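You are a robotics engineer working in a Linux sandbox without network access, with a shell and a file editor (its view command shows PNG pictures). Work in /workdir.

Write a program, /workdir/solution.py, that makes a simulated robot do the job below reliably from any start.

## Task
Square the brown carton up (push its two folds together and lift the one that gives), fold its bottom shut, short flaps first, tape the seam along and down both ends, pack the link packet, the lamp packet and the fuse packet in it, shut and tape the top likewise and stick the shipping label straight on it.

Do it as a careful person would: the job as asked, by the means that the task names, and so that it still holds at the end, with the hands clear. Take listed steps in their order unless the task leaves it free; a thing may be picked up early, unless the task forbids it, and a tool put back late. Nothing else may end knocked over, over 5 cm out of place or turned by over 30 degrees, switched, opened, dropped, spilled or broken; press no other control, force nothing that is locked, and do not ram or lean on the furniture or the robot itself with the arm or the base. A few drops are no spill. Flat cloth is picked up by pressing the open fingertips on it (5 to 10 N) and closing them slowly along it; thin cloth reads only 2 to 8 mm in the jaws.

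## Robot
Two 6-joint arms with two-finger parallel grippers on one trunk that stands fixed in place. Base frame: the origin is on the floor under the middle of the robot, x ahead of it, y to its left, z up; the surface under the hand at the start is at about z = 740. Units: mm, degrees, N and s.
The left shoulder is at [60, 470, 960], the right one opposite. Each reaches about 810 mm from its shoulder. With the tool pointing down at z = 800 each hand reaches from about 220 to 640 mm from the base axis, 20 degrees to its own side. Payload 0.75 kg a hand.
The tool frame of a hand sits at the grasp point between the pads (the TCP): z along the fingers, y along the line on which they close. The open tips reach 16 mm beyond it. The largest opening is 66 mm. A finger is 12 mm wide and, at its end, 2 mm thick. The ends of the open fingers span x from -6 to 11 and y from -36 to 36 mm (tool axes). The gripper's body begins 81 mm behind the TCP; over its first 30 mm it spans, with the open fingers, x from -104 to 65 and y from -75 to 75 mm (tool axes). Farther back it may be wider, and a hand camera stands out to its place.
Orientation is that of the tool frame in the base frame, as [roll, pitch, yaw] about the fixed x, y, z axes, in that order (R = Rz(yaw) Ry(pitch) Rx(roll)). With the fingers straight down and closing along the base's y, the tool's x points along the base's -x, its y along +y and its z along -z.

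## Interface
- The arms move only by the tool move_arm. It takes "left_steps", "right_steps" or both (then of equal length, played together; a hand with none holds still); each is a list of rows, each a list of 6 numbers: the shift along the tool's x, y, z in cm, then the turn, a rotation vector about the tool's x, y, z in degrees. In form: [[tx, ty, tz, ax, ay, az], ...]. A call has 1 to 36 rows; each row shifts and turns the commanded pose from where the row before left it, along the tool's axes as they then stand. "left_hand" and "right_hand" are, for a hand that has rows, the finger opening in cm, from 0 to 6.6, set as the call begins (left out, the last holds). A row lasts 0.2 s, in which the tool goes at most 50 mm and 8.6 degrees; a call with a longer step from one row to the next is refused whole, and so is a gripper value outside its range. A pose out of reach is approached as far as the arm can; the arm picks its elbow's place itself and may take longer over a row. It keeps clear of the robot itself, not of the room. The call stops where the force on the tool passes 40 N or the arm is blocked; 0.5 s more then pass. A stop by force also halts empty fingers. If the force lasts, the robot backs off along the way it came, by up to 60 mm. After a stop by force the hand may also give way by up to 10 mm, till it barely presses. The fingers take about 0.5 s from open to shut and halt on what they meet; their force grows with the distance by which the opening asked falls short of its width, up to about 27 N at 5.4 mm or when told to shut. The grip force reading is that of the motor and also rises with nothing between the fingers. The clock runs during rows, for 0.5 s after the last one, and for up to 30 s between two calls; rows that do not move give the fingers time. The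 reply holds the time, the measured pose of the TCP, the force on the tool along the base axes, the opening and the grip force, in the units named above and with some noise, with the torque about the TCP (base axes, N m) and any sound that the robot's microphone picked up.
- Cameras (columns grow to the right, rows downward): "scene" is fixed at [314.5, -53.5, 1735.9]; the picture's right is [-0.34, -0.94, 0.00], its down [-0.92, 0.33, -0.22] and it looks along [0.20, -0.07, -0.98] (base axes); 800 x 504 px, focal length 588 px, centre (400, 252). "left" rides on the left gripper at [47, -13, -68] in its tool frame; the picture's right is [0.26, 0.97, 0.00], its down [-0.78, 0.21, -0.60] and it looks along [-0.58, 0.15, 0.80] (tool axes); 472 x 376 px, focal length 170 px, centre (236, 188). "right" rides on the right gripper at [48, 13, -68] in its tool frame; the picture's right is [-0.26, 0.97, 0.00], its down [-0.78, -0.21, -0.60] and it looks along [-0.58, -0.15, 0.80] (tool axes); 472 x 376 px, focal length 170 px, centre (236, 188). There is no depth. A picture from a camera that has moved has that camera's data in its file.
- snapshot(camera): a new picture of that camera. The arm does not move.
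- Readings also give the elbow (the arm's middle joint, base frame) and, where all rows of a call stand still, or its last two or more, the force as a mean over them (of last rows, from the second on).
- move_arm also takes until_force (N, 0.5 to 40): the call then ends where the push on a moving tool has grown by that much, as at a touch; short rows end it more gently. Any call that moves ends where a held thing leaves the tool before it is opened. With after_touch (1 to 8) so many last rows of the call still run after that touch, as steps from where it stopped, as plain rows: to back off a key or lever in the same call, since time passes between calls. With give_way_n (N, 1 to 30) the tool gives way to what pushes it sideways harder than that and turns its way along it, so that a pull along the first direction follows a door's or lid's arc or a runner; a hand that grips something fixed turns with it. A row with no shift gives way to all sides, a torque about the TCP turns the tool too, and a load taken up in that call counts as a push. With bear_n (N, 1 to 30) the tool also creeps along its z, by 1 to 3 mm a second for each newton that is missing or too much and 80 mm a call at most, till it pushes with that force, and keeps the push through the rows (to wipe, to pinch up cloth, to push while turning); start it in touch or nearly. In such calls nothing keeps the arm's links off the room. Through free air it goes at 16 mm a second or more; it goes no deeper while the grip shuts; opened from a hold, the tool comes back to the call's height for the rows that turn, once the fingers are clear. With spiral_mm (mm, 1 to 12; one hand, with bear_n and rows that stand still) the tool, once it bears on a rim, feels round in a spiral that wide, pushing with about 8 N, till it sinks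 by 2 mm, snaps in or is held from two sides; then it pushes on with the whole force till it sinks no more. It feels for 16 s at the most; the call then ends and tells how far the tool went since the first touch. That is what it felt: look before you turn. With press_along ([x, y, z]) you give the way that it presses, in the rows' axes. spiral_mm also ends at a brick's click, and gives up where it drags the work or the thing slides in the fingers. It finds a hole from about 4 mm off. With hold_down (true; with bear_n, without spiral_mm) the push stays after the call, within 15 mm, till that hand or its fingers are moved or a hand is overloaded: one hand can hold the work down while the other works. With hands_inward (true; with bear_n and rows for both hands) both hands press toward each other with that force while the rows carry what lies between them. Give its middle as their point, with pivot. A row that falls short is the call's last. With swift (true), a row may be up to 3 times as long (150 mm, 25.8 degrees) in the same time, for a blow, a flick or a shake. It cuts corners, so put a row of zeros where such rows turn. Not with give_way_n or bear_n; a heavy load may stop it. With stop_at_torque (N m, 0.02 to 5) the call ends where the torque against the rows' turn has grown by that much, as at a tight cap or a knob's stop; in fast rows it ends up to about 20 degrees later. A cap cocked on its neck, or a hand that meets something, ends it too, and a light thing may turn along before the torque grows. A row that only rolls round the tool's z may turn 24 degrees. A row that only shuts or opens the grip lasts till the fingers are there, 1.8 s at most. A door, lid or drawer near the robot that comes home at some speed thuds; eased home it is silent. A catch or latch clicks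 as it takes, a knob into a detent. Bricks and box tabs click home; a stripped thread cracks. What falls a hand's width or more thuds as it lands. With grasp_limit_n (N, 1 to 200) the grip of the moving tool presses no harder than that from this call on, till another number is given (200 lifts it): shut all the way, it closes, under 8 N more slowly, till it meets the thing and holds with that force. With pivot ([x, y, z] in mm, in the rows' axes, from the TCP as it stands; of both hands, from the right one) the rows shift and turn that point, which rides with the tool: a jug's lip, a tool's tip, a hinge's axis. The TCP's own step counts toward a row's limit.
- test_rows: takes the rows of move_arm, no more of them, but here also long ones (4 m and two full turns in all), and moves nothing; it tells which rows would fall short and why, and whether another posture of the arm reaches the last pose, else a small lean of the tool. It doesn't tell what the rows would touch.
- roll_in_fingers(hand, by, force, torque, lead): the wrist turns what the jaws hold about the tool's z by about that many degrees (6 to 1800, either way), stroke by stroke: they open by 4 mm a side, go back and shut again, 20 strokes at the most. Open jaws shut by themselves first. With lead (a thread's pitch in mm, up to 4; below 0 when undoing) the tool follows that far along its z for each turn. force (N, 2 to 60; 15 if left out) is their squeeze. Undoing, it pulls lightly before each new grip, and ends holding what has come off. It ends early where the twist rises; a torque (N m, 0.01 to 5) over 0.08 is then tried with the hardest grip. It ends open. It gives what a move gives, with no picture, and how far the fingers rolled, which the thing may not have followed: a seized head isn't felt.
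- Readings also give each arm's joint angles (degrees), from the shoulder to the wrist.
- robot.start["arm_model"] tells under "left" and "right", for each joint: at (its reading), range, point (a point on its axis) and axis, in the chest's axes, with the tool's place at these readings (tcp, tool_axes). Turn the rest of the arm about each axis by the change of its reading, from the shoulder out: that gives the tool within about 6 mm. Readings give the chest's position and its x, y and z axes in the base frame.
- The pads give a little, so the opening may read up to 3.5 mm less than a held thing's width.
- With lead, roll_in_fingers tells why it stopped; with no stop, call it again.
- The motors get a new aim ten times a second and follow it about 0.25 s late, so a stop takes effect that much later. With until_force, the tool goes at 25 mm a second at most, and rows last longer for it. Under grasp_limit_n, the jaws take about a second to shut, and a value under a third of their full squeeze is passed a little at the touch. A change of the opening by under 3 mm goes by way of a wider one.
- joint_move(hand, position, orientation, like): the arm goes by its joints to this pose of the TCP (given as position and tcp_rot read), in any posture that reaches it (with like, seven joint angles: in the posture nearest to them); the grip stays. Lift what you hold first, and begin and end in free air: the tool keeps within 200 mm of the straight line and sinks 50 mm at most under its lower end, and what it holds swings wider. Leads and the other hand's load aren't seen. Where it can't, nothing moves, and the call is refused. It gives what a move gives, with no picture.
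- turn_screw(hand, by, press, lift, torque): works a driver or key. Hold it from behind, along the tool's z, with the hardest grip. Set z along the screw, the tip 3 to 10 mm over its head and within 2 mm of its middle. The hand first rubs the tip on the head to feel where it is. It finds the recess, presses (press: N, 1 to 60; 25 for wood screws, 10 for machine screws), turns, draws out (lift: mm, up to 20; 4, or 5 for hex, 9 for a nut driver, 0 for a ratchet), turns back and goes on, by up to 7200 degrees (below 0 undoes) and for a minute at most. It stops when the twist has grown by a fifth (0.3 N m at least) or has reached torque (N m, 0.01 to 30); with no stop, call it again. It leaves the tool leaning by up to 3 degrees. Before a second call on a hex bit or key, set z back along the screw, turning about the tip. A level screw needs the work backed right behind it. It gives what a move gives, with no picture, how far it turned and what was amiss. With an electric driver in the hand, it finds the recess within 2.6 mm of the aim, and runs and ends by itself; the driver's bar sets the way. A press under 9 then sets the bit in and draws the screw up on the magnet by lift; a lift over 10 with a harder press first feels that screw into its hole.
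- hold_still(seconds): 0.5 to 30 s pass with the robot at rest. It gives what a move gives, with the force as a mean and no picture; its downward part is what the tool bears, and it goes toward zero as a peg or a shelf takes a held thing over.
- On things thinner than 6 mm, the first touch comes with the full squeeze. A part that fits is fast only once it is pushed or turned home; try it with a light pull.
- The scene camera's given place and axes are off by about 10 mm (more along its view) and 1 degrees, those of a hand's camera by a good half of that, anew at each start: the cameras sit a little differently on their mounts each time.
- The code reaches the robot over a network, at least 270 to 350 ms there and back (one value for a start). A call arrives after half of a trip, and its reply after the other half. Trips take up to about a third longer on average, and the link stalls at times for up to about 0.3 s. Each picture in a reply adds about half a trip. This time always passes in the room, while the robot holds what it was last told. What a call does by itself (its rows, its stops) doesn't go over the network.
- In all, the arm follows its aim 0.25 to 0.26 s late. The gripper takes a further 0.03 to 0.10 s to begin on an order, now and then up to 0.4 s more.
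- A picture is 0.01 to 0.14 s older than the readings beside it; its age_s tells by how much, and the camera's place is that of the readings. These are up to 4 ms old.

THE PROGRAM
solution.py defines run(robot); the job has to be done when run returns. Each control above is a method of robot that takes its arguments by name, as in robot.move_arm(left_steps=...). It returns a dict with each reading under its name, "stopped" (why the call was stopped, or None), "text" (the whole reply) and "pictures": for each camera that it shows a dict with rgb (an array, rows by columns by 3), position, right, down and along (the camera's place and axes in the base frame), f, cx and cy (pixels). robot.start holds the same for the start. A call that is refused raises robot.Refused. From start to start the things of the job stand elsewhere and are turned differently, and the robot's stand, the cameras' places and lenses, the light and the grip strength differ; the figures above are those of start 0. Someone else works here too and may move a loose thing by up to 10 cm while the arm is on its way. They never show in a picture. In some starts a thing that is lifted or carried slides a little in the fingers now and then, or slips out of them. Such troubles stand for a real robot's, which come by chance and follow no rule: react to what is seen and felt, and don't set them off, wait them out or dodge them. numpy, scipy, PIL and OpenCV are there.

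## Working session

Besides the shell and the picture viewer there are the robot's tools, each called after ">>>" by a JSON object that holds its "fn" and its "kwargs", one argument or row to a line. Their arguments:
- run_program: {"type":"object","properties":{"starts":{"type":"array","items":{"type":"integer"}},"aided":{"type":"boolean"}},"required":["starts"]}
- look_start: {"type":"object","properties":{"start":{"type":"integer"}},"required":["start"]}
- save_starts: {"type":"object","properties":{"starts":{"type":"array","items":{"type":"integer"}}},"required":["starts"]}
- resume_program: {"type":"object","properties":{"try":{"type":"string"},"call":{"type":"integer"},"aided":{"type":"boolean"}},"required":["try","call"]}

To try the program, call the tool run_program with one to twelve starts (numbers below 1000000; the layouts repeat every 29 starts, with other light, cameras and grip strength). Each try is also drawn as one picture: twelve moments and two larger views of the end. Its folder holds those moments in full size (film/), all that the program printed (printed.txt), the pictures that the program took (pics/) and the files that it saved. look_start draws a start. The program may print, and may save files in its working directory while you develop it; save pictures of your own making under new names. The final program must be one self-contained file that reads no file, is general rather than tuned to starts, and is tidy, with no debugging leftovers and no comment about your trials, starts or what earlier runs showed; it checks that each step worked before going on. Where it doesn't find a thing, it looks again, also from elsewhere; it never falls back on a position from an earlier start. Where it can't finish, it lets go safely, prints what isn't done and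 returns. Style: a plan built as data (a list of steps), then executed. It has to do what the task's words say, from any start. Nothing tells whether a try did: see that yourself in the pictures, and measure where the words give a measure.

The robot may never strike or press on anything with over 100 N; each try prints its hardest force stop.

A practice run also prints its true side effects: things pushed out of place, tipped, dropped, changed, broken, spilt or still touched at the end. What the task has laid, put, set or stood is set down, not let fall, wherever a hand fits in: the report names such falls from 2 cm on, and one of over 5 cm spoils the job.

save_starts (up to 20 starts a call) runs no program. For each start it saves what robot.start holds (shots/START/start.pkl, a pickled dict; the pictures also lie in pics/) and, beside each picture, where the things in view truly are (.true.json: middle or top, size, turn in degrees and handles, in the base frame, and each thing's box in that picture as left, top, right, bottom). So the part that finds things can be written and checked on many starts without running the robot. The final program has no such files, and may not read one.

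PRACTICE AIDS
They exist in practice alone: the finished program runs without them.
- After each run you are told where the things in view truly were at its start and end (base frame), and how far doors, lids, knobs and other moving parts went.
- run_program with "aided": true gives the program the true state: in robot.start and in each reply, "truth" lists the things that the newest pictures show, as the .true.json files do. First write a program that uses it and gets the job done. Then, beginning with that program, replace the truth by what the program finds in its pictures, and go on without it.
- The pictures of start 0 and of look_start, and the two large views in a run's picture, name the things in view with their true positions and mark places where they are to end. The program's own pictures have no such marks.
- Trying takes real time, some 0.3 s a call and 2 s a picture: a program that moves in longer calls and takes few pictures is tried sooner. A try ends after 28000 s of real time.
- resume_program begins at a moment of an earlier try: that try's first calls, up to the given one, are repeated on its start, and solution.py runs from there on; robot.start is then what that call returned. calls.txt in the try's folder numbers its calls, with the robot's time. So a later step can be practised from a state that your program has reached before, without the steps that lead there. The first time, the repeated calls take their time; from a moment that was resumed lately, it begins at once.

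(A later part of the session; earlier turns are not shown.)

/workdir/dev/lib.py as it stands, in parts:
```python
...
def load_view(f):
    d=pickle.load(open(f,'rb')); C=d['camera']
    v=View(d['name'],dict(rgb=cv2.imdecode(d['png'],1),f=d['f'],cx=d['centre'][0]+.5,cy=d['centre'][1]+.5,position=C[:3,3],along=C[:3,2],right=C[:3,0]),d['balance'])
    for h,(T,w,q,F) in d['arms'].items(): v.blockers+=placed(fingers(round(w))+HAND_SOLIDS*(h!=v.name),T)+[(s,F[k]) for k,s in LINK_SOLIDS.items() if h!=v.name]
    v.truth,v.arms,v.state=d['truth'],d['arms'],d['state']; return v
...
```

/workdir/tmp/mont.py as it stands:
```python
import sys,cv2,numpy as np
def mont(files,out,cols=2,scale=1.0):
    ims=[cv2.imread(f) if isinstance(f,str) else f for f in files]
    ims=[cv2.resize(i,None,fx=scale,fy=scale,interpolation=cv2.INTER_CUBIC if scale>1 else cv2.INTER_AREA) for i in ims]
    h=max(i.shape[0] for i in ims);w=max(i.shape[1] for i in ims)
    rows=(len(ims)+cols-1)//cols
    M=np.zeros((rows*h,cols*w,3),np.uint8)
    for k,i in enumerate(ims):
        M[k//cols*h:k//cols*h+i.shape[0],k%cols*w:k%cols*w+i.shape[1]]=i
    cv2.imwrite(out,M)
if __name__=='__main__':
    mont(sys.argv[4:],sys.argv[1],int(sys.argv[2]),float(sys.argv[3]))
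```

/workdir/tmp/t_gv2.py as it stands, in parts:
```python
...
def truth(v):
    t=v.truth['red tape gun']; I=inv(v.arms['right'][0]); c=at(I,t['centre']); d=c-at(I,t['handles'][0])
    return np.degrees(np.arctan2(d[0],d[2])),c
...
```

```bash
cd /workdir; cat dev/tc.sh; dev/tc.sh 069_start179 255 300 | cut -c1-230; cat src/h_packets.py
```

```text
#!/bin/bash
# tc.sh RUN FROM TO : trace lines
awk -v a=$2 -v b=$3 '{n=substr($1,2)+0} n>=a && n<=b' /workdir/runs/$1/trace.txt | sed -E 's/ +/ /g; s/\[ /[/g; s/-0([] ])/0\1/g'
[255] settle:463 l [320 -148 928] e[1 2 0] F[4 -17 -2] w0 
[256] hold_flaps:58 l [319 -147 910] e[0 2 -1] F[2 -5 4] w0 
[257] hold_flaps:63 l [318 -147 909] e[0 0 0] F[0 6 13] w0 
[258] make_up:469 l [318 -147 909] e[0 1 0] F[1 -7 20] w0 
[262] roll:203 l [317 -146 909] e[-2 1 -1] F[3 -7 15] w0 r [365 -311 904] e[12 -7 7] F[-4 4 2] w0 
[263] roll:203 l [316 -146 909] e[-3 1 0] F[3 -2 16] w0 r [360 -282 913] e[6 5 10] F[6 -5 -4] w0 
[264] roll:203 l [316 -146 909] e[-3 1 0] F[2 -1 14] w0 r [358 -276 876] e[8 5 10] F[-2 1 2] w0 
[265] roll:203 l [316 -146 909] e[-3 1 0] F[2 -4 15] w0 r [354 -382 973] e[6 -1 13] F[-4 2 -5] w0 
[266] withdraw:473 l [318 -146 912] e[-1 1 2] F[2 -9 0] w0 
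[267] withdraw:478 l [318 -150 973] e[0 0 5] F[-1 7 -1] w0 
[268] withdraw:482 l [293 -144 987] e[-2 -1 1] F[2 -17 0] w0 
[269] let_go:35 r [345 -481 1182] e[-3 3 16] F[1 -1 1] w50 
[270] leave_gun:134 r [344 -480 1193] e[-4 4 14] F[-4 2 -5] w66 
[274] follow:337 r [326 -481 985] e[1 -1 1] F[5 -1 2] w66 
[277] follow:337 r [439 -441 1002] e[0 0 -1] F[-6 0 -2] w66 
[280] follow:337 r [416 -645 961] e[-2 -1 -3] F[-3 1 0] w66 
[284] follow:337 l [472 -114 1028] e[3 1 -4] F[4 -8 -5] w66 r [392 -461 920] e[1 0 -1] F[6 -2 -1] w66 
[286] follow:337 l [377 12 916] e[0 -1 -2] F[6 -6 -3] w66 r [357 -367 917] e[0 0 -1] F[6 -2 -1] w66 
[294] recover:18 l [377 12 917] e[0 0 0] F[3 -3 -1] w66 
[295] recover:18 r [356 -367 917] e[-1 0 -1] F[0 1 -1] w66 
[296] withdraw:473 l [377 12 917] e[0 0 0] F[3 -5 0] w66 r [356 -367 917] e[-1 0 -1] F[0 1 -2] w66 
[297] withdraw:482 l [379 36 997] e[1 1 -1] F[2 -1 -5] w66 
[298] withdraw:482 r [357 -389 998] e[1 0 1] F[1 0 -3] w66 
[299] follow:337 l [325 380 1004] e[0 0 0] F[6 -2 0] w66 r [326 -560 1005] e[1 0 1] F[2 -1 -1] w66 
# ---------------------------------------------------------------- the packets

WORK_ZONE = block((0, 900), (-800, 118), (TABLE, TABLE + 175))
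BEDS = {"link": (30.0, 7.0), "lamp": (-30.0, 7.0), "fuse": (0.0, 44.0)}    # along the carton, and height
DARKEST = {"link": -1.7, "lamp": -0.85, "fuse": -0.85}     # darker than this, shaded card has a packet's colour


def moving_holds(name, side=0):
    """Tool poses on a packet for carrying it about, the handiest first; side leans them across it."""
    return [tips_at((0, 0, PACKETS[name][2] - 19 + abs(side) / 6), spin(Y * side) @ tilted(tilt, toward))
            for tilt in (0, 20, -20, 38, -38, 50, 59) for toward in (90, -90)]


def half_turns(name):
    """The turns that leave a packet's shape as it is."""
    return [about(Z * PACKETS[name][2] / 2, axis * 180) for axis in (0 * Z, X, Y, Z)]


def takings(name, T, side):
    """Ways to take a packet however it rests: its pose, the hold, and the roll with which it is then set down.

    One that lies on its side is let go leaning so far that it tips flat.
    """
    width, length, height = PACKETS[name]
    upward = np.argmax(abs(T[2, :3]))
    if upward == 2:
        return [(T, hold, 0) for hold in moving_holds(name, side)]
    if upward == 1:
        holds = [(tips_at((0, length / 2 - 35, height / 2 - 2), tilted(tilt, -90)), 0) for tilt in (45, 55, 35)]
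    else:
        holds = [(tips_at((width / 2 - 16, 0, height / 2), spin(Y * 90) @ tilted(tilt, toward)), -42)
                 for tilt in (0, 25, -25) for toward in (90, -90)]
    return [(T @ turn, *hold) for hold in holds for turn in half_turns(name) if (T @ turn)[2, upward] > 0]


def packing_holds(name):
    """Shallow holds near one end, with which the hand fits between the carton's flaps."""
    hold = tips_at((0, 21, PACKETS[name][2] - 12), tilted(0, 90))
    return [hold, pose(R=spin(Z * 180)) @ hold]


class Packing(Squaring):
    """Moving the packets out of the way, and into the carton."""

    def can_take(self, hand, tool, others, opening=66):
        """Whether an open hand can come down to this pose between the other things."""
        furniture = placed(FURNITURE, np.eye(4)) + [(BEAM, pose(10 * X))]
        feeder = parts_of("label", self.places["label"])
        return (all(self.arms[hand].postures(shifted(tool, step)) for step in (0 * Z, 65 * Z, 8 * X))
                and clearance(open_hand(tool, opening), others + furniture) > 3
                and all(clearance(feeder, open_hand(shifted(tool, up * Z), opening)) > 6 for up in (0, 25, 50))
                and self.arms[hand].entry([shifted(tool, 65 * Z), tool]) is not None)

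    def is_aside(self, name, place, others):
        """Whether a packet lies out of the carton's way, ready for packing."""
        zones = [(WORK_ZONE, np.eye(4)), (LEFT_LANE, on_table(*self.stations["flat"]))][:1 if self.creased else 2]
        return clearance(parts_of(name, place), zones) > 0 and any(
            self.can_take("left", on_table(*place) @ hold, others + zones[:1]) for hold in packing_holds(name))

    def is_handy(self, name, place, others):
        return any(self.can_take("left", on_table(*place) @ hold, others) for hold in moving_holds(name)[:6])

    def is_beyond(self, name, place, _others):
        """Whether a packet that is not the next to be packed lies farther off than the carton will come."""
        parts, farthest = parts_of(name, place), max(station[0] for station in self.stations.values()) + 125
        if name == self.loose[0] or skin(parts)[:, 0].min() < farthest:
            return False
        slide = Solid(skin(carton_model(self.carton)[1] + flat_parts(self.stations["flat"])))
        return clearance(parts, [(slide, np.eye(4))]) > 15

    @property
    def loose(self):
        return [name for name in PACKETS if name not in self.packed]

    def awkward(self, name):
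        """0 for a packet that may stay; 1 if it lies flat where the left hand can take it with ease; else 2."""
        place, others = self.places[name], self.things(name, "carton")
        if len(place) > 3:
            return 2
        if self.is_aside(name, place, others) or (self.is_beyond(name, place, others) and next(
                self.free_places(name, others, self.is_aside, 0), None) is None):
            return 0
        return 1 if self.is_handy(name, place, others) else 2

    def free_places(self, name, others, suits, margin):
        """Places with room for a packet and fingers that suit it even if it is set down a little off.

        Those at the left come first, from the robot outward, and by margin farther from the table's edges.
        """
        lanes = [*range(50 + margin, 49, -10), *range(60 + margin, 420, 20)]
        for gap_wanted, across, turn, along in itertools.product((22, 17), lanes, (0, 90), range(22 + margin, 330, 8)):
            T = self.table @ pose((along + turn / 4, turn / 5 - across, 0), spin(Z * turn))
            place = np.r_[T[:2, 3], heading(T[:, 0])]
            if (clearance(parts_of(name, place), others) > gap_wanted
                    and all(suits(name, place - off * Y, others) for off in {0, margin / 4})):
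                yield place

    def edge_margin(self, names):
        """The widest margin with which these packets all find a place aside."""
        for margin in (40, 30, 20, 10):
            others = self.things("carton", *names)
            for name in names:
                place = next(self.free_places(name, others, self.is_aside, margin + 10), None)
                if place is None:
                    break
                others += parts_of(name, place)
            else:
                return margin
        return 0

    def wishes(self, levels):
        """Packets, each with what a new place has to be like, its margin and the hand's lean: the best first.

        If there is no room aside, the row there is closed up or, failing that, a packet is laid beyond the carton.
        """
        def closer(name, place, others):
            return place[0] < self.places[name][0] - 12 and self.is_aside(name, place, others)

        def beyond(name, place, others):
            return self.is_beyond(name, place - 7 * (X + Y), others)

        names = sorted((name for name in levels if not self.is_covered(name)), key=lambda name: -len(self.places[name]))
        sides, margins = (0, 14, -14), {self.edge_margin([name for name in levels if levels[name]]), 0}
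        for margin, side, level, name in itertools.product(sorted(margins)[::-1], sides, (0, 1), names):
            if levels[name] > level:
                yield name, (self.is_aside, self.is_handy)[level], margin, side
        if 1 in levels.values():
            yield from ((name, closer, 0, side) for side in sides for name in names if not levels[name])
            yield from ((name, beyond, 0, side) for name in sorted(names[::-1], key=lambda name: not levels[name])
                        for side in sides if not self.is_beyond(name, self.places[name], []))

    def next_shift(self, levels):
        """A packet, hand, pose, hold and new place with which the table gets tidier, or None."""
        for name, suits, margin, side in self.wishes(levels):
            others, T = self.things(name), resting(name, self.places[name])
            hands = HANDS if suits == self.is_handy else HANDS[:1]
            ways = [(hand, start, hold, roll) for start, hold, roll in takings(name, T, side)
                    for hand in hands if self.can_take(hand, start @ hold, others)][:4 if levels[name] > 1 else None]
            for place in self.free_places(name, others, suits, margin) if ways else ():
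                for (hand, start, hold, roll), turn in itertools.product(ways, (0, 180)):
                    there = np.r_[place + turn * Z, 1, 0, roll]
                    if self.can_take(hand, resting(name, there) @ hold, others, 50 if roll else 66):
                        return name, hand, start, hold, there
        return None

    def is_covered(self, name):
        """Whether a packet that has tumbled rests on this one."""
        return any(len(place) > len(self.places[name])
                   and clearance(parts_of(other, place), parts_of(name, self.places[name])) < 6
                   for other, place in self.places.items())

    def make_room(self):
        """Lay the packets that are still loose at the left, out of the carton's way."""
        shifted_one = True
        for _ in range(14):
            self.park()
            if shifted_one:
                self.find(*self.loose)
            levels = {name: self.awkward(name) for name in self.loose}
            if not any(levels.values()):
                return
            if shift := self.next_shift(levels):
                name, hand, start, hold, there = shift
                if shifted_one := self.pick_packet(name, hand, start, hold):
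                    self.set_packet(name, hand, there)
            elif self.is_at("packing"):
                self.stand("turning", 90)
            else:
                raise Trouble("there is no way to move the packets aside")
        raise Trouble("the packets are still in the way")

    def pick_packet(self, name, hand, thought, hold):
        """Lift a packet, if a closer look shows it in about the pose that was thought; gives whether it did."""
        arm, tool = self.arms[hand], thought @ hold
        self.reach(**{hand: [shifted(tool, 65 * Z), tool], hand + "_hand": 6.6})
        self.find(name, hands=(hand,))
        start = min(resting(name, self.places[name]) @ half_turns(name), key=lambda T: gap(T, thought)[1])
        if np.hypot(*gap(start, thought)) > 15:
            return False
        tool = start @ hold
        if gap(arm.aimed, tool)[0] > 80:
            self.reach(**{hand: [shifted(tool, 65 * Z), tool]})
        self.move(**{hand: shifted(tool, 28 * Z)})
        self.settle(hand)
        self.move(**{hand: tool}, speed=60)
        self.grip(6, 18, **{hand: 0})
        if abs(arm.opening + 1.5 - abs(hold[:3, 1]).round() @ PACKETS[name]) > 5:
            raise Trouble(f"the {name} packet is not in the fingers")
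        arm.held, self.taken[hand] = [(PACKET_SOLIDS[name], inv(hold))], (name, self.places.pop(name))
        self.move(**{hand: shifted(tool, 65 * Z)}, speed=90, carrying=True)
        self.still_holding(hand)
        return True

    def has_packet(self, hand):
        arm = self.arms[hand]
        return abs(arm.opening - abs(arm.held[0][1][1, :3]).round() @ PACKETS[self.taken[hand][0]]) < 8

    def still_holding(self, hand):
        if not self.has_packet(hand):
            raise Trouble(f"the {self.taken[hand][0]} packet has slipped out of the fingers")

    def set_packet(self, name, hand, place):
        arm = self.arms[hand]
        tool = min(resting(name, place) @ half_turns(name) @ inv(arm.held[0][1]),
                   key=lambda T: (T[2, 2] > -0.3, not self.can_take(hand, T, self.things(), 50)))
        away = [tool @ pose(-22 * Z), shifted(tool, 65 * Z)]
        self.reach(**{hand: [away[1], tool]}, carrying=True)
        self.still_holding(hand)
        self.move(**{hand: tool}, speed=70, carrying=True)
        self.let_go(hand, arm.opening + 13)
        self.places[name] = place[:3]
        self.move(**{hand: away[not arm.postures(away[0]):]})

    def way_in(self, name):
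        """Tool poses that bring a packet, low end first, from over the carton down to its bed."""
        def over(x, side):
            lean = pose(R=spin(-Y * side) @ spin(X * 15))
            lowest, tips = at(lean, PACKET_SOLIDS[name].points)[:, 2].min(), at(lean @ hold, TIP)
            return on_table(*self.carton[PLACE]) @ pose((x, 25 - tips[1], height - lowest)) @ lean @ hold

        (along, height), hold = BEDS[name], packing_holds(name)[0]
        bed = over(along, 6 * np.sign(along))
        return [raised(over(-15, 6), 225), raised(bed, 125), bed]

    def seen_inside(self, name):
        """Whether a packet shows in the carton."""
        floor = [(block((-85, 85), (-55, 55), (30, 70)), on_table(*self.carton[PLACE]))]
        mouth = [(block((-100, 100), (-70, 70), (170, 171)), floor[0][1])]
        for view in self.views("left"):
            distance = np.linalg.norm(view.camera[:3, 3] - floor[0][1][:3, 3])
            seen = view.shows(name) * (view.tone[..., 2] > DARKEST[name])
            if (seen * view.cover(floor) * view.cover(mouth)).sum() * (distance / view.f) ** 2 > 500:
                return True
        return False

    def seen_outside(self, name):
        share, place = find_packet(self.past_carton(self.views("left")), name)
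        return share > 0.5 and np.linalg.norm(place[:2] - self.carton[:2]) > 90

    def pack(self, name):
        self.park()
        if self.seen_outside(name) or not self.seen_inside(name):
            self.make_room()
            if not self.is_at("packing"):
                self.stand("packing", 90)
                self.park()
            T, others = on_table(*self.places[name]), self.things(name)
            holds = [hold for hold in packing_holds(name) if self.can_take("left", T @ hold, others)]
            if not holds:
                raise Trouble(f"there is no room to take the {name} packet")
            if not self.pick_packet(name, "left", T, holds[0]):
                raise Trouble(f"the {name} packet has moved")
            self.locate()
            self.reach(left=self.way_in(name), carrying=True)
            self.still_holding("left")
            self.locate("left")
            way = self.way_in(name)
            self.move(left=way[0], carrying=True)
            self.settle("left")
            self.move(left=way[1:], speed=60, carrying=True)
            self.let_go("left", PACKETS[name][0] + 10)
            self.move(left=way[1::-1], speed=90)
            if not self.seen_inside(name):
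                raise Trouble(f"the {name} packet does not show in the carton")
        self.packed.append(name)
        self.places.pop(name, None)
```

```bash
cd /workdir; sed -n '255,264p' runs/069_start179/calls.txt | cut -c1-400; dev/tc.sh 069_start179 236 254 | cut -c1-230; dev/tc.sh 069_start179 335 345 | cut -c1-230; grep -n -i "gun" runs/069_start179/printed.txt | head -20 | cut -c1-200; cat tmp/t_v.py; ls runs/069_start179; ls runs/069_start179/pics | tr '\n' ' ' | cut -c1-3000
```

```text
255 508.8 s move_arm
256 510.6 s move_arm
257 512.7 s move_arm
258 513.7 s move_arm
259 514.1 s snapshot
260 522.7 s move_arm
261 528.2 s move_arm
262 532.1 s move_arm
263 534.0 s move_arm
264 537.6 s move_arm
[237] take_gun:150 r [534 -568 1029] e[-1 -2 -11] F[9 -2 -2] w22 
[239] take_gun:160 r [533 -568 1033] e[-2 -2 -7] F[-7 1 -8] w22 
[240] follow:337 r [372 -409 1174] e[0 -3 -5] F[6 -2 -1] w22 
[242] lay_tape:267 r [368 -53 1078] e[-1 -1 -5] F[-8 -8 -9] w22 
[244] roll:203 l [377 -153 911] e[-2 1 -1] F[1 -1 23] w0 r [372 -54 849] e[-1 -4 -4] F[-8 -10 -10] w22 
[245] settle:463 r [374 -51 845] e[1 -1 -8] F[3 5 -2] w22 
[246] settle:463 r [372 -46 866] e[-1 3 14] F[-4 -4 -7] w22 
[247] roll:203 l [377 -153 911] e[-2 1 -1] F[0 -16 22] w0 r [371 -92 849] e[0 3 0] F[8 19 -2] w23 
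[248] roll:203 l [378 -153 911] e[-2 1 -1] F[-1 -11 23] w0 r [369 -116 913] e[-1 0 -1] F[6 7 9] w22 rip, rip, rip, rip
[249] hold_aside:223 l [378 -153 911] e[-2 1 -1] F[-2 10 4] w0 
[250] hold_aside:224 l [316 -150 914] e[-3 0 -14] F[1 -6 -4] w0 
[253] hold_aside:227 l [315 -149 912] e[-4 1 -16] F[3 -16 -2] w0 
[254] settle:463 l [319 -151 925] e[0 -2 -3] F[0 -3 -4] w0 
[335] follow:337 r [417 -643 964] e[-1 1 0] F[0 0 3] w66 
[338] follow:337 r [375 -305 837] e[3 -7 -1] F[2 -2 3] w66 
[341] recover:18 l [385 -150 922] e[0 -1 12] F[-2 4 -3] w20 
[342] recover:18 r [392 -297 819] e[1 1 2] F[1 0 1] w66 
[343] withdraw:473 l [385 -150 923] e[1 -2 12] F[0 1 -3] w20 r [392 -297 819] e[1 1 2] F[0 0 0] w66 
[344] withdraw:478 l [379 -154 989] e[-1 -1 21] F[-1 2 -3] w20 
[345] withdraw:482 l [349 -144 1056] e[-4 2 16] F[-2 12 -3] w20 
import sys; sys.path.insert(0,'/workdir/dev')
from lib import *
run=sys.argv[1]; ims=[]
for n in sys.argv[2:]:
    f=glob.glob(f'/workdir/runs/{run}/v{int(n):03d}_*.pkl')[0]; v=load_view(f)
    im=draw(v); 
    if v.name!='scene': im=im[::-1,::-1].copy()
    im=cv2.resize(im,(int(im.shape[1]*400/im.shape[0]),400)); cv2.putText(im,f'{n} {v.name}',(3,14),0,.5,(0,255,255),1); ims.append(im)
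    print(n,[(k.split()[0],t['centre'],t['yaw'],t.get('tilt')) for k,t in v.truth.items() if 'packet' in k])
cv2.imwrite('/workdir/tmp/m.png',np.hstack(ims))
calls.txt
film
film.png
joints.txt
log.txt
pics
printed.txt
solution.py
states.pkl
trace.txt
v004_scene.pkl
v005_left.pkl
v006_right.pkl
v008_left.pkl
v010_left.pkl
v012_left.pkl
v014_left.pkl
v016_left.pkl
v018_left.pkl
v021_right.pkl
v023_right.pkl
v025_right.pkl
v027_right.pkl
v029_right.pkl
v031_right.pkl
v033_scene.pkl
v034_left.pkl
v035_right.pkl
v037_scene.pkl
v038_left.pkl
v039_right.pkl
v041_scene.pkl
v042_left.pkl
v052_scene.pkl
v053_left.pkl
v054_right.pkl
v056_scene.pkl
v057_right.pkl
v067_scene.pkl
v068_left.pkl
v069_right.pkl
v071_scene.pkl
v072_left.pkl
v082_scene.pkl
v083_left.pkl
v084_right.pkl
v086_scene.pkl
v087_right.pkl
v097_scene.pkl
v098_left.pkl
v099_right.pkl
v101_scene.pkl
v102_left.pkl
v112_scene.pkl
v113_left.pkl
v114_right.pkl
v115_scene.pkl
v116_left.pkl
v117_right.pkl
v118_scene.pkl
v119_left.pkl
v120_right.pkl
v122_scene.pkl
v130_scene.pkl
v131_left.pkl
v132_right.pkl
v134_scene.pkl
v135_left.pkl
v136_right.pkl
v146_scene.pkl
v147_left.pkl
v148_right.pkl
v150_scene.pkl
v151_left.pkl
v152_right.pkl
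v164_scene.pkl
v165_left.pkl
v166_right.pkl
v167_scene.pkl
v168_left.pkl
v169_right.pkl
v175_scene.pkl
v176_left.pkl
v177_right.pkl
v185_scene.pkl
v186_left.pkl
v187_right.pkl
v192_scene.pkl
v193_left.pkl
v211_scene.pkl
v212_left.pkl
v224_scene.pkl
v225_right.pkl
v229_scene.pkl
v230_right.pkl
v236_right.pkl
v238_right.pkl
v241_right.pkl
v243_right.pkl
v251_scene.pkl
v252_right.pkl
v259_right.pkl
v271_scene.pkl
v272_right.pkl
v275_scene.pkl
v276_right.pkl
v278_scene.pkl
v279_right.pkl
v281_scene.pkl
v282_right.pkl
v287_scene.pkl
v288_left.pkl
v289_right.pkl
v290_scene.pkl
v291_left.pkl
v292_right.pkl
v300_scene.pkl
v301_left.pkl
v302_right.pkl
v312_scene.pkl
v313_left.pkl
v324_scene.pkl
v325_right.pkl
v327_scene.pkl
v328_right.pkl
v330_scene.pkl
v331_right.pkl
v333_scene.pkl
v334_right.pkl
v336_scene.pkl
v337_right.pkl
v352_scene.pkl
v353_left.pkl
v354_right.pkl
v364_scene.pkl
v365_left.pkl
v376_scene.pkl
v377_right.pkl
v379_scene.pkl
v380_right.pkl
v382_scene.pkl
v383_right.pkl
v385_scene.pkl
v386_right.pkl
v388_scene.pkl
v389_right.pkl
v404_scene.pkl
v405_left.pkl
v406_right.pkl
v408_scene.pkl
v409_left.pkl
v410_right.pkl
v417_scene.pkl
v418_left.pkl
v419_right.pkl
v429_scene.pkl
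v430_left.pkl
v441_scene.pkl
v442_right.pkl
v444_scene.pkl
v445_right.pkl
v447_scene.pkl
v448_right.pkl
v450_scene.pkl
v451_right.pkl
v453_scene.pkl
v454_right.pkl
v469_scene.pkl
v470_left.pkl
v471_right.pkl
v473_scene.pkl
v474_left.pkl
v475_right.pkl
v482_scene.pkl
v483_left.pkl
v484_right.pkl
v494_scene.pkl
v495_left.pkl
v507_scene.pkl
v508_right.pkl
v510_scene.pkl
v511_right.pkl
v513_scene.pkl
v514_right.pkl
v516_scene.pkl
v517_right.pkl
v519_scene.pkl
v520_right.pkl
000_left.json 000_left.png 000_right.json 000_right.png 000_scene.json 000_scene.png 005_scene.json 005_scene.png 006_left.json 006_left.png 007_right.json 007_right.png 010_left.json 010_left.png 012_left.json 012_left.png 015_left.json 015_left.png 018_left.json 018_left.png 021_left.json 021_left.png 023_left.json 023_left.png 027_right.json 027_right.png 030_right.json 030_right.png 033_right.json 033_right.png 036_right.json 036_right.png 039_right.json 039_right.png 041_right.json 041_right.png 044_scene.json 044_scene.png 045_left.json 045_left.png 046_right.json 046_right.png 048_scene.json 048_scene.png 049_left.json 049_left.png 050_right.json 050_right.png 053_scene.json 053_scene.png 054_left.json 054_left.png 067_scene.json 067_scene.png 068_left.json 068_left.png 069_right.json 069_right.png 072_scene.json 072_scene.png 073_right.json 073_right.png 086_scene.json 086_scene.png 087_left.json 087_left.png 088_right.json 088_right.png 091_scene.json 091_scene.png 092_left.json 092_left.png 103_scene.json 103_scene.png 104_left.json 104_left.png 105_right.json 105_right.png 107_scene.json 107_scene.png 108_right.json 108_right.png 120_scene.json 120_scene.png 121_left.json 121_left.png 122_right.json 122_right.png 124_scene.json 124_scene.png 125_left.json 125_left.png 136_scene.json 136_scene.png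 137_left.json 137_left.png 138_right.json 138_right.png 139_scene.json 139_scene.png 140_left.json 140_left.png 141_right.json 141_right.png 142_scene.json 142_scene.png 143_left.json 143_left.png 144_right.json 144_right.png 146_scene.json 146_scene.png 155_scene.json 155_scene.png 156_left.json 156_left.png 157_right.json 157_right.png 159_scene.json 159_scene.png 160_left.json 160_left.png 161_right.json 161_right.png 172_scene.json 172_scene.png 173_left.json 173_left.png 174_right.json 174_right.png 176_scene.json 176_scene.png 177_left.json 177_left.png 178_right.json 178_right.png 191_scene.json 191_scene.png 192_left.json 192_left.png 193_right.json 193_right.png 194_scene.json 194_scene.png 195_left.json 195_left.png 196_right.json 196_right.png 202_scene.json 202_scene.png 203_left.json 203_left.png 204_right.json 204_right.png 213_scene.json 213_scene.png 214_left.json 214_left.png 215_right.json 215_right.png 220_scene.json 220_scene.png 221_left.json 221_left.png 240_scene.json 240_scene.png 241_left.json 241_left.png 253_scene.json 253_scene.png 254_right.json 254_right.png 258_scene.json 258_scene.png 259_right.json 259_right.png 265_right.json 265_right.png 267_right.json 267_right.png 270_right.json 270_right.png 273_right.json 273_right.png 281_scene.json 281_scene.png 282_right.json 282_right.png 289_right.json 289_right.png 302_scene.json 302_scene.png 303_right.json 303_right.png 306_scene.json 306_scene.png 307_right.json 307_right.png 309_scene.json 309_scene.png 310_right.json 310_right.png 312_scene.json 312_scene.png 313_right.json 313_right.png 318_scene.json 318_scene.png 319_left.json 319_left.png 320_right.json 32
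```

```bash
cd /workdir; cat src/b_arms.py
```

```text
# ---------------------------------------------------------------- arms

class Trouble(Exception):
    """A step did not work."""


JOINTS = [0, 1, 3, 4, 5, 6]
FRICTION = np.array([0.08, 0.65, 0.35, 0.2, 0.2, 0.15])       # degrees that a moving joint trails
LINK_LOADS = ((1, 0.8, (12, 0, 207)), (2, 0.79, (0, 0, 106)), (3, 0.42, (0, 0, 51)),
              (4, 0.42, (0, 0, 47)), (5, 0.6, (-8, 0, -110)))
SAG = np.array([0, 0.11, 0.13, 0.7, 0.2, 3.0])                 # degrees for each N m of own weight
GIVE = np.array([0.78, 0.13, 0.15, 0.7, 0.4, 3.0])             # degrees for each N m from outside
DOWN = aim(-Z, x=-X)
PARK = {"left": pose((330, 380, 1020), DOWN), "right": pose((330, -560, 1020), DOWN)}
UPRIGHT = np.array([0, 0, 0, 0, 60, 0])
STRIDE = np.array([4.5, 4.5, 6, 13, 11, 16])                   # degrees in a row through free air
OTHER = {"left": "right", "right": "left"}
HEEL, TOE = np.array([10.0, 0.0, 15.0]), np.array([0.0, 0.0, 15.0])   # the tips' two corners
TIP = np.array([5.0, 0.0, 16.0])                               # middle of the fingertips, tool axes
HAND_SOLIDS = [block((-22, 30), (-75, 75), (-112, -81)), block((-30, 30), (-30, 30), (-225, -110)),
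               block((-130, -62), (-32, 32), (-165, -105)), block((36, 62), (-26, 26), (-95, -64))]
LINK_SOLIDS = {1: block((-30, 85), (-45, 45), (60, 330)), 2: block((-30, 30), (-45, 45), (-30, 200)),
               3: block((-35, 35), (-40, 40), (0, 120))}
BEAM = block((-200, 160), (-600, 600), (400, 860))             # the robot's own body
# The table, the beam, and the back of the table, where the leaflet leans.
FURNITURE = [block((0, 1200), (-1200, 1200), (400, TABLE)), BEAM,
             Solid([(x, y, z) for x, z in ((665, TABLE), (1200, TABLE), (790, 1080), (1200, 1080)) for y in (-560, 20)])]


@functools.cache
def fingers(opening):
    corners = [(0, -1, 15), (10, -1, 15), (0, 1, 15), (10, 1, 15), (-22, 4, -55), (26, 4, -55),
               (-22, 24, -55), (26, 28, -55), (-20, 4, -81), (20, 4, -81), (-20, 22, -81), (20, 22, -81)]
    return [Solid([(x, side * (opening / 2 + y), z) for x, y, z in corners]) for side in (1, -1)]


def open_hand(tool, opening=66):
    return placed(fingers(opening) + HAND_SOLIDS, tool)


def finger_end(opening, side):
    """The wedge that a finger's end shows to the cameras."""
    corners = [(0.35, -0.9, 13.7), (9.9, -0.9, 13.7), (0.35, 0.6, 13.7), (9.9, 0.6, 13.7),
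               (-11.4, 2.25, -20), (16.6, 2.25, -20), (-11.4, 10, -20), (16.6, 15.5, -20)]
    return Solid([(x, side * (opening / 2 + y), z) for x, y, z in corners])


def tilted(tilt, toward, yaw=None):
    """Tool axes: fingers down, turned by yaw, then leant so that they point toward a heading.

    Without a yaw, the camera ends up under the hand.
    """
    return spin(spin(Z * toward) @ -Y * tilt) @ spin(Z * (toward if yaw is None else yaw)) @ DOWN


def tips_at(point, R, spot=TIP):
    """The tool pose that puts the fingertips, or another spot of the tool, at a place."""
    return pose(np.asarray(point, float) - R @ spot, R)


def raised(tool, height):
    """The same pose with the fingertips at a height over the table."""
    return shifted(tool, Z * (TABLE + height - at(tool, TIP)[2]))


def by_hand(moments):
    """Turn a list of {hand: value} into {hand: list of values}."""
    return {name: [moment[name] for moment in moments] for name in moments[0]}


def past_straight(rows):
    """Rows of both arms' joints, changed so that a wrist passes its straight pose in one row of its own."""
    rows[1:-1, :, 4] = np.copysign(np.maximum(abs(rows[1:-1, :, 4]), 11.5), rows[1:-1, :, 4])
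    passed = [rows[0]]
    for before, after in zip(rows, rows[1:]):
        crossing = (before * after < 0) & (np.arange(6) == 4)
        passed += [np.where(crossing, after, before)] * bool(crossing.any()) + [after]
    return np.array(passed)


class Arm:
    """One arm: its kinematics, what its readings are off by, and what it was last told."""

    def __init__(self, name, start):
        model = start["arm_model"][name]
        points = np.array(model["point"])
        upper = points[3] - points[1]
        self.name = name
        self.sign = np.sign(model["axis"][0][2])
        self.shoulder = points[1] + np.round(start["chest position"])
        self.upper = np.linalg.norm(upper)
        self.fore = np.linalg.norm(points[5] - points[3])
        self.hand = np.linalg.norm(model["tcp"] - points[5])
        ahead = spin(Z * self.sign * model["at"][0]) @ X
        self.crook = np.degrees(np.arctan2(upper @ ahead, upper[2])) - model["at"][1]
        self.limits = np.array(model["range"])[JOINTS]
        self.axes = np.array([Z * self.sign, Y, Y, Z * self.sign, Y, Z * self.sign])
        self.links = np.array([self.shoulder, 0 * Z, spin(Y * self.crook) @ Z * self.upper,
                               Z * (self.fore - 100), Z * 100, Z * self.hand])
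        self.base, self.offset = np.eye(4), np.zeros(6)
        self.habits = np.column_stack([FRICTION, -np.ones(6), np.zeros(6)])
        self.doubt = np.tile(np.diag([0.15, 0.3, 0.2]) ** 2, (6, 1, 1))
        self.spot, self.held, self.way_out = TIP, [], []
        self.read(start)
        self.slacken()
        picture = start["pictures"][name]
        self.given_mount = inv(self.told) @ camera_pose(picture)
        self.mount = self.given_mount

    def read(self, reply):
        turn = Rotation.from_euler("xyz", reply[self.name + "_tcp_rot"], degrees=True)
        tool = pose(reply[self.name + "_position"], turn.as_matrix())
        coarse = np.array(reply[self.name + "_joint angles"])[JOINTS]
        self.q = self.refine(tool, coarse)
        self.opening = reply[self.name + "_gripper_width"]
        self.force = np.array(reply[self.name + "_ft_force"])

    def frames(self, q):
        T, frames = np.eye(4), []
        for link, axis, angle in zip(self.links, self.axes, q):
            T = T @ pose(link, spin(axis * angle))
            frames.append(T)
        return frames

    def jacobian(self, q):
        """Tool shift in mm and turn in degrees for one degree of each joint."""
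        frames = self.frames(q)
        axes = np.array([F[:3, :3] @ a for F, a in zip(frames, self.axes)])
        levers = np.array([frames[-1][:3, 3] - F[:3, 3] for F in frames])
        return np.vstack([np.radians(np.cross(axes, levers)).T, axes.T])

    def refine(self, tool, q):
        """Joint readings near q that give this tool reading."""
        for _ in range(3):
            now, J = self.frames(q)[-1], self.jacobian(q)
            miss = np.r_[tool[:3, 3] - now[:3, 3], spin_of(tool[:3, :3] @ now[:3, :3].T)]
            q = q + np.linalg.solve(J.T @ J + 0.3 * np.eye(6), J.T @ miss)
        return q

    def place(self, q):
        """Where the tool truly is at these joint readings."""
        return self.base @ self.frames(q + self.offset)[-1]

    @property
    def now(self):
        return self.place(self.q)

    @property
    def aimed(self):
        return self.place(self.goal)

    def lag(self, spot=TIP):
        """Where a spot of the tool is, from where it was sent."""
        return at(self.now, spot) - at(self.aimed, spot)

    def postures(self, tool):
        """All joint readings, elbow up, that truly put the tool there."""
        T = inv(self.base) @ tool
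        wrist = T[:3, 3] - self.hand * T[:3, 2] - self.shoulder
        bend = (wrist @ wrist - self.upper ** 2 - self.fore ** 2) / (2 * self.upper * self.fore)
        if abs(bend) > 1:
            return []
        bend = np.arccos(bend)
        lift = np.arctan2(np.hypot(*wrist[:2]), wrist[2]) - np.arctan2(
            self.fore * np.sin(bend), self.upper + self.fore * np.cos(bend))
        lift, bend, swing = np.degrees(lift), np.degrees(bend), heading(wrist)
        R = (spin(Z * swing) @ spin(Y * (lift + bend))).T @ T[:3, :3]
        found = []
        for way in (1, -1):
            roll, pitch = heading(way * R[:, 2]), way * np.degrees(np.arccos(np.clip(R[2, 2], -1, 1)))
            twist = heading(((spin(Z * roll) @ spin(Y * pitch)).T @ R)[:, 0])
            q = np.array([swing * self.sign, lift - self.crook, bend + self.crook,
                          roll * self.sign, pitch, twist * self.sign]) - self.offset
            if (q > self.limits[:, 0] + 2).all() and (q < self.limits[:, 1] - 2).all() and q[2] > 20:
                found.append(q)
        return found

    def solve(self, tool, near):
        found = self.postures(tool)
        if not found:
            raise Trouble(f"the {self.name} hand cannot reach {tool[:3, 3].round()}")
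        return min(found, key=lambda q: abs(q - near).sum())

    def onward(self, q, tool, most=60):
        """The next joint readings on a way."""
        then = self.solve(tool, q)
        if abs(then - q).max() > most:
            raise Trouble(f"the {self.name} wrist would have to flip")
        return then

    def effort(self, q):
        """How unhandy a posture is: far from the present one, twisted, or near a joint's limit."""
        return abs(q - self.goal).sum() + 3 * abs(q[3]) + 40 * max(0, abs(q).max() - 145)

    def entry(self, way):
        """The handiest posture at the first pose from which the others can be reached in turn, or None."""
        if not all(self.postures(tool) for tool in way):
            return None
        for first in sorted(self.postures(way[0]), key=self.effort):
            with contextlib.suppress(Trouble):
                q = first
                for start, end in zip(way, way[1:]):
                    rows = int(np.max(np.divide(gap(start, end), (30, 6)))) + 1
                    for row in range(rows):
                        q = self.onward(q, blend(start, end, (row + 1) / rows), 35)
                return first
        return None

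    def parts(self, q):
        """The solids of the fingers, the hand, the links and what is held."""
        frames = [self.base @ F for F in self.frames(q + self.offset)]
        return (placed(fingers(round(self.opening)) + HAND_SOLIDS, frames[-1])
                + [(solid, frames[link]) for link, solid in LINK_SOLIDS.items()]
                + [(solid, frames[-1] @ T) for solid, T in self.held])

    def room_on(self, way, others):
        """How far the arm keeps from the others at the poses of a way; minus infinity if it cannot go it."""
        q = self.entry(way)
        return -np.inf if q is None else min(clearance(self.parts(self.solve(tool, q)), others) for tool in way)

    def sag(self, q):
        frames, torque = self.frames(q), np.zeros(6)
        for link, mass, centre in LINK_LOADS:
            point = at(frames[link], centre)
            for j, F in enumerate(frames[:link + 1]):
                lever, axis = point - F[:3, 3], F[:3, :3] @ self.axes[j]
                torque[j] += 0.00981 * mass * (lever[0] * axis[1] - lever[1] * axis[0])
        return SAG * torque

    def traits(self):
        """What keeps each joint from its command: friction, weight and a bias. habits are their gains."""
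        return np.column_stack([self.lean, self.sag(self.goal), np.ones(6)])

    def learn(self):
        """Refit the habits to where a move through free air has ended."""
        traits = self.traits()
        spread = np.einsum("jik,jk->ji", self.doubt, traits)
        gain = spread / ((spread * traits).sum(1, keepdims=True) + 0.35 ** 2)
        self.habits = self.habits + gain * np.clip(self.goal - self.q, -1.2, 1.2)[:, None]
        self.doubt = self.doubt - gain[:, :, None] * spread[:, None, :]

    def give(self, q, force, spot):
        """How much further the joints must be sent for a spot of the tool to bear a force."""
        J, lever = self.jacobian(q), self.frames(q)[-1][:3, :3] @ spot
        return GIVE * (np.degrees(J[:3].T @ force) + J[3:].T @ np.cross(lever, force)) / 1000

    def order(self, q):
        """The pose to command, clear of the beam, so that the soft joints arrive at q and push as they should."""
        bent = self.give(q, self.push, self.spot)
        step = q + bent - self.goal - self.bent
        self.anchored &= abs(q - self.goal).max() < 0.01
        self.lean = np.clip(np.where(abs(step) < 1e-3, 0.7, 1.0) * self.lean + step / 0.25, -1, 1) * (not self.anchored)
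        self.goal, self.bent = q, bent
        told = self.frames(q + (self.habits * self.traits()).sum(1) + bent + self.trim)[-1]
        return shifted(told, (X + Z) * max(0, 4 - clearance(placed(HAND_SOLIDS, told), [(BEAM, np.eye(4))])))

    def anchor(self):
        """Aim at where the hand now rests, so that it pushes just as it is told till it is sent elsewhere."""
        if self.postures(self.now):
            self.goal, self.trim, self.anchored = self.q.copy(), np.zeros(6), True

    def slacken(self):
        """At the start and after a stop, the command is only about where the arm stands."""
        self.goal, self.told = self.q.copy(), self.frames(self.q)[-1]
        self.lean, self.trim, self.bent = np.zeros((3, 6))
        self.push, self.known, self.anchored = np.zeros(3), False, False


class Body:
    """Both arms, moved by true tool poses."""

    def __init__(self, robot):
        self.robot = robot
        self.arms = {name: Arm(name, robot.start) for name in HANDS}
        self.left, self.right = self.arms["left"], self.arms["right"]

    def take(self, reply):
        for arm in self.arms.values():
            arm.read(reply)
        return reply["stopped"] or next((line for line in reply["text"].splitlines() if "out of reach" in line), None)

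    def wait(self, seconds=0.5):
        self.take(self.robot.hold_still(seconds=seconds))

    def hop(self, name, q):
        """Go a short way by the robot's own joint move: it passes a straight wrist, and the command is then known."""
        arm = self.arms[name]
        told = arm.order(q)
        turn = Rotation.from_matrix(told[:3, :3]).as_euler("xyz", degrees=True)
        with contextlib.suppress(self.robot.Refused):
            stopped = self.take(self.robot.joint_move(hand=name, position=told[:3, 3].tolist(),
                                                      orientation=turn.tolist(), like=np.insert(q, 2, 0).tolist()))
            arm.told, arm.known = told, True
            if stopped:
                self.give_up(HANDS, stopped)

    def give_up(self, names, stopped):
        for name in names:
            self.arms[name].slacken()
        raise Trouble(f"a move was stopped: {stopped}")

    def obstacles(self):
        """What the arms have to keep clear of, as (solid, pose) parts."""
        return placed(FURNITURE, np.eye(4))

    def routes(self, goals):
        """Ways by the joints to the goals, as rows: the straight one first, then higher and wider ones."""
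        ends = {name: (self.arms[name].goal, q) for name, q in goals.items()}
        rise = np.array([0, -9, 0, 0, 0, 0])
        steps = sorted(itertools.product(range(4), repeat=2), key=sum)
        for wide, (first, last) in itertools.product((False, True), steps):
            stops = []
            for name, (start, end) in ends.items():
                rest = self.arms[name].solve(PARK[name], UPRIGHT)[:3]
                stops.append([start, start + first * rise, *[np.r_[rest, q[3:]] for q in (start, end) if wide],
                              end + last * rise, end])
            stops = np.swapaxes(stops, 0, 1)
            rows = [np.linspace(a, b, int(np.ceil(np.linalg.norm((b - a) / STRIDE, axis=1).max())) + 1)[1:]
                    for a, b in zip(stops, stops[1:])]
            yield dict(zip(goals, np.swapaxes(past_straight(np.vstack([stops[:1], *rows])), 0, 1)))

    def room(self, route, obstacles):
        """By how much a route keeps farther from everything than it has to."""
        kept = []
        for row in zip(*route.values()):
            parts = {name: arm.parts(dict(zip(route, row)).get(name, arm.goal)) for name, arm in self.arms.items()}
            kept.append([clearance(parts[name], obstacles + parts[OTHER[name]]) for name in route])
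        kept = np.array(kept)
        away = 3 * np.arange(len(kept))[:, None] - 4
        return (kept - np.minimum(np.minimum(kept[0] + away, kept[-1] + away[::-1]), 22)).min()

    def follow(self, route, **options):
        """Play a route's rows, with a hop wherever a wrist is about straight."""
        straight = {name: rows[:-1, 4] * rows[1:, 4] < 60 for name, rows in route.items()}
        cuts = np.flatnonzero(np.any(list(straight.values()), 0)) + 1
        for start, end in zip([0, *cuts], [*cuts, None]):
            self.play({name: [(q, np.zeros(3)) for q in rows[start:end]] for name, rows in route.items()}, **options)
            for name in route:
                if end and straight[name][end - 1]:
                    self.hop(name, route[name][end])

    def swing(self, goals, **options):
        """Go through free air by the joints, round what is in the way."""
        obstacles, best = self.obstacles(), (-np.inf, None)
        for route in self.routes(goals):
            best = max(best, (self.room(route, obstacles), route), key=lambda tried: tried[0])
            if best[0] >= 0:
                break
        if best[0] < -14:
            raise Trouble(f"there is no free way for the {' and '.join(goals)} hand")
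        for arm in map(self.arms.get, goals):
            arm.trim, arm.push = np.zeros(6), np.zeros(3)
            if not arm.known:
                self.hop(arm.name, arm.goal)
        self.follow({name: np.array([*rows[:-1], 0.3 * rows[-2:][0] + 0.7 * rows[-1], rows[-1]])
                     for name, rows in best[1].items()}, **options)
        for arm in map(self.arms.get, goals):
            if abs(arm.q - arm.goal).max() > 20:
                arm.slacken()
                raise Trouble(f"the {arm.name} arm has taken another posture")
            if not arm.held:
                arm.learn()

    def park(self, *names):
        goals = {name: self.arms[name].solve(PARK[name], UPRIGHT) for name in names or HANDS}
        goals = {name: q for name, q in goals.items() if abs(q - self.arms[name].goal).max() > 1}
        if goals:
            self.swing(goals)

    def reach(self, left=None, right=None, **options):
        """Swing to the first of a hand's poses, in a posture in which it can go on through the others."""
        goals = {name: self.arms[name].entry(np.reshape(way, (-1, 4, 4)))
                 for name, way in zip(HANDS, (left, right)) if way is not None}
        for name, q in goals.items():
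            if q is None:
                raise Trouble(f"the {name} hand cannot reach all that it has to")
        self.swing(goals, **options)

    def move(self, left=None, right=None, push=None, speed=140.0, turn=28.0, rest=0, **options):
        """Move along straight lines through tool poses; both hands keep in step.

        push gives, for a hand, the force that it is to bear with: one, or one for each pose.
        """
        ways = {}
        for name, way in zip(HANDS, (left, right)):
            arm = self.arms[name]
            if way is not None or name in (push or {}):
                poses = np.reshape(arm.aimed if way is None else way, (-1, 4, 4))
                forces = np.reshape((push or {}).get(name, arm.push), (-1, 3))
                ways[name] = [(arm.aimed, arm.push)] + [(poses[:k + 1][-1], forces[:k + 1][-1])
                                                        for k in range(max(len(poses), len(forces)))]
        legs = max(map(len, ways.values()))
        ways = {name: way + way[-1:] * (legs - len(way)) for name, way in ways.items()}
        track = {name: [(self.arms[name].goal, None)] for name in ways}
        for i in range(1, legs):
            spans = [(*gap(way[i - 1][0], way[i][0]), np.linalg.norm(way[i][1] - way[i - 1][1]))
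                     for way in ways.values()]
            rows = max(1, int(np.ceil(np.max(np.divide(spans, (speed, turn, 15))) / 0.2 - 1e-6)))
            for name, way in ways.items():
                (start, first), (end, last) = way[i - 1:i + 1]
                for share in np.arange(1, rows + 1) / rows:
                    q = self.arms[name].onward(track[name][-1][0], blend(start, end, share))
                    track[name].append((q, first + share * (last - first)))
        self.play({name: goals[1:] + goals[-1:] * rest for name, goals in track.items()}, **options)

    def play(self, track, carrying=False, **options):
        """Send joint goals with their pushes, one for each row.

        The move goes on after a row that falls just a little short and, unless it is carrying, after losing hold.
        Any other stop also resets the command of a hand that stands still.
        """
        done, count = 0, len(next(iter(track.values())))
        for _ in range(count + 3):
            part, rows, told = range(done, min(count, done + 36)), {}, {}
            for name, goals in track.items():
                arm, steps = self.arms[name], []
                for i in part:
                    q, arm.push = goals[i]
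                    told[name, i] = arm.order(q)
                    step, arm.told = inv(arm.told) @ told[name, i], told[name, i]
                    steps.append(np.r_[step[:3, 3] / 10, spin_of(step)])
                rows[name + "_steps"] = np.array(steps)
            longest = max((np.linalg.norm(r.reshape(-1, 2, 3), axis=2) / (4.95, 8.5)).max() for r in rows.values())
            extra = {"swift": True} if longest > 1 else {}
            stopped = self.take(self.robot.move_arm(**{k: r.tolist() for k, r in rows.items()}, **options, **extra))
            done = part.stop
            if stopped:
                row, short = re.search(r"row (\d+)", stopped), re.search(r"short by ([\d.]+) mm and ([\d.]+)", stopped)
                if not short:
                    track = {name: track.get(name, [(arm.goal, arm.push)] * count) for name, arm in self.arms.items()}
                slight = short and float(short[1]) + 3 * float(short[2]) < 14
                if not slight and (carrying or "left the tool" not in stopped):
                    break
                done = min(part.start + int(row[1]), done) if row else done
                for arm in map(self.arms.get, track):
                    arm.told, arm.known = told[arm.name, done - 1] if short else arm.frames(arm.q)[-1], False
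                done -= not short
            if done == count:
                return
        self.give_up(track, stopped)

    def stay(self, names, rows=1, **options):
        self.play({name: [(self.arms[name].goal, self.arms[name].push)] * rows for name in names}, **options)

    def grip(self, rows=3, limit=None, **openings):
        """Set finger openings, in mm."""
        options = {name + "_hand": min(width, 66) / 10 for name, width in openings.items()}
        if limit:
            options["grasp_limit_n"] = limit
        self.stay(openings, rows, **options)

    def settle(self, *names, within=2.2, tries=2):
        """Trim the commands of hands in free air till they stand where they were sent."""
        for _ in range(tries):
            late = [self.arms[n] for n in names
                    if np.max(np.divide(gap(self.arms[n].now, self.arms[n].aimed), (1, 0.5))) > within]
            if not late:
                return
            for arm in late:
                miss = arm.goal - arm.q
                arm.trim = arm.trim + 0.8 * miss
                arm.lean = np.where(abs(miss) > 0.1, np.sign(miss), arm.lean) / 0.7
            self.stay([arm.name for arm in late])

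    def make_up(self, name, most=8):
        """Trim the command of a hand that bears down by what its force reading lacks."""
        arm = self.arms[name]
        arm.trim = arm.trim + arm.give(arm.goal, Z * np.clip((arm.push + arm.force)[2], -most, most), arm.spot)
        self.stay([name])

    def withdraw(self, *names):
        """Stop pushing, leave by the way out if there is one, then draw back and up as far as the hands can go."""
        self.move(push={name: np.zeros(3) for name in names})
        for name in names:
            arm = self.arms[name]
            way_out, arm.way_out = arm.way_out, []
            if len(way_out) and all(map(arm.postures, way_out)):
                self.move(**{name: way_out}, speed=50)
            back = arm.aimed @ pose(-30 * Z)
            for way in ([back, shifted(back, 60 * Z)], [back], [shifted(arm.aimed, 25 * Z)]):
                with contextlib.suppress(Trouble):
                    self.move(**{name: way}, speed=80)
                    break
```

```bash
cd /workdir; python tmp/t_v.py 069_start179 243 259 336 337 >/dev/null; python - <<'E'
import sys; sys.path.insert(0,'/workdir/dev')
from lib import *
for n in (230,282,337):
    v=load_view(glob.glob(f'/workdir/runs/069_start179/v{n}_*.pkl')[0])
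    print(n,{k:t for k,t in v.truth.items() if 'gun' in k or 'tape' in k})
E
grep -n "261\]" runs/069_start179/log.txt | cut -c1-400; grep "^\[26[01]" runs/069_start179/*.txt | cut -c1-300; grep -h "thud" runs/06[0-9]*/printed.txt | head -30
```

```text
230 {}
282 {}
337 {}
50:  [261] heard: snap, thud
51:  [261] stopped in row 24 (right hand): the held thing left the tool; the commanded pose is now the measured one
```

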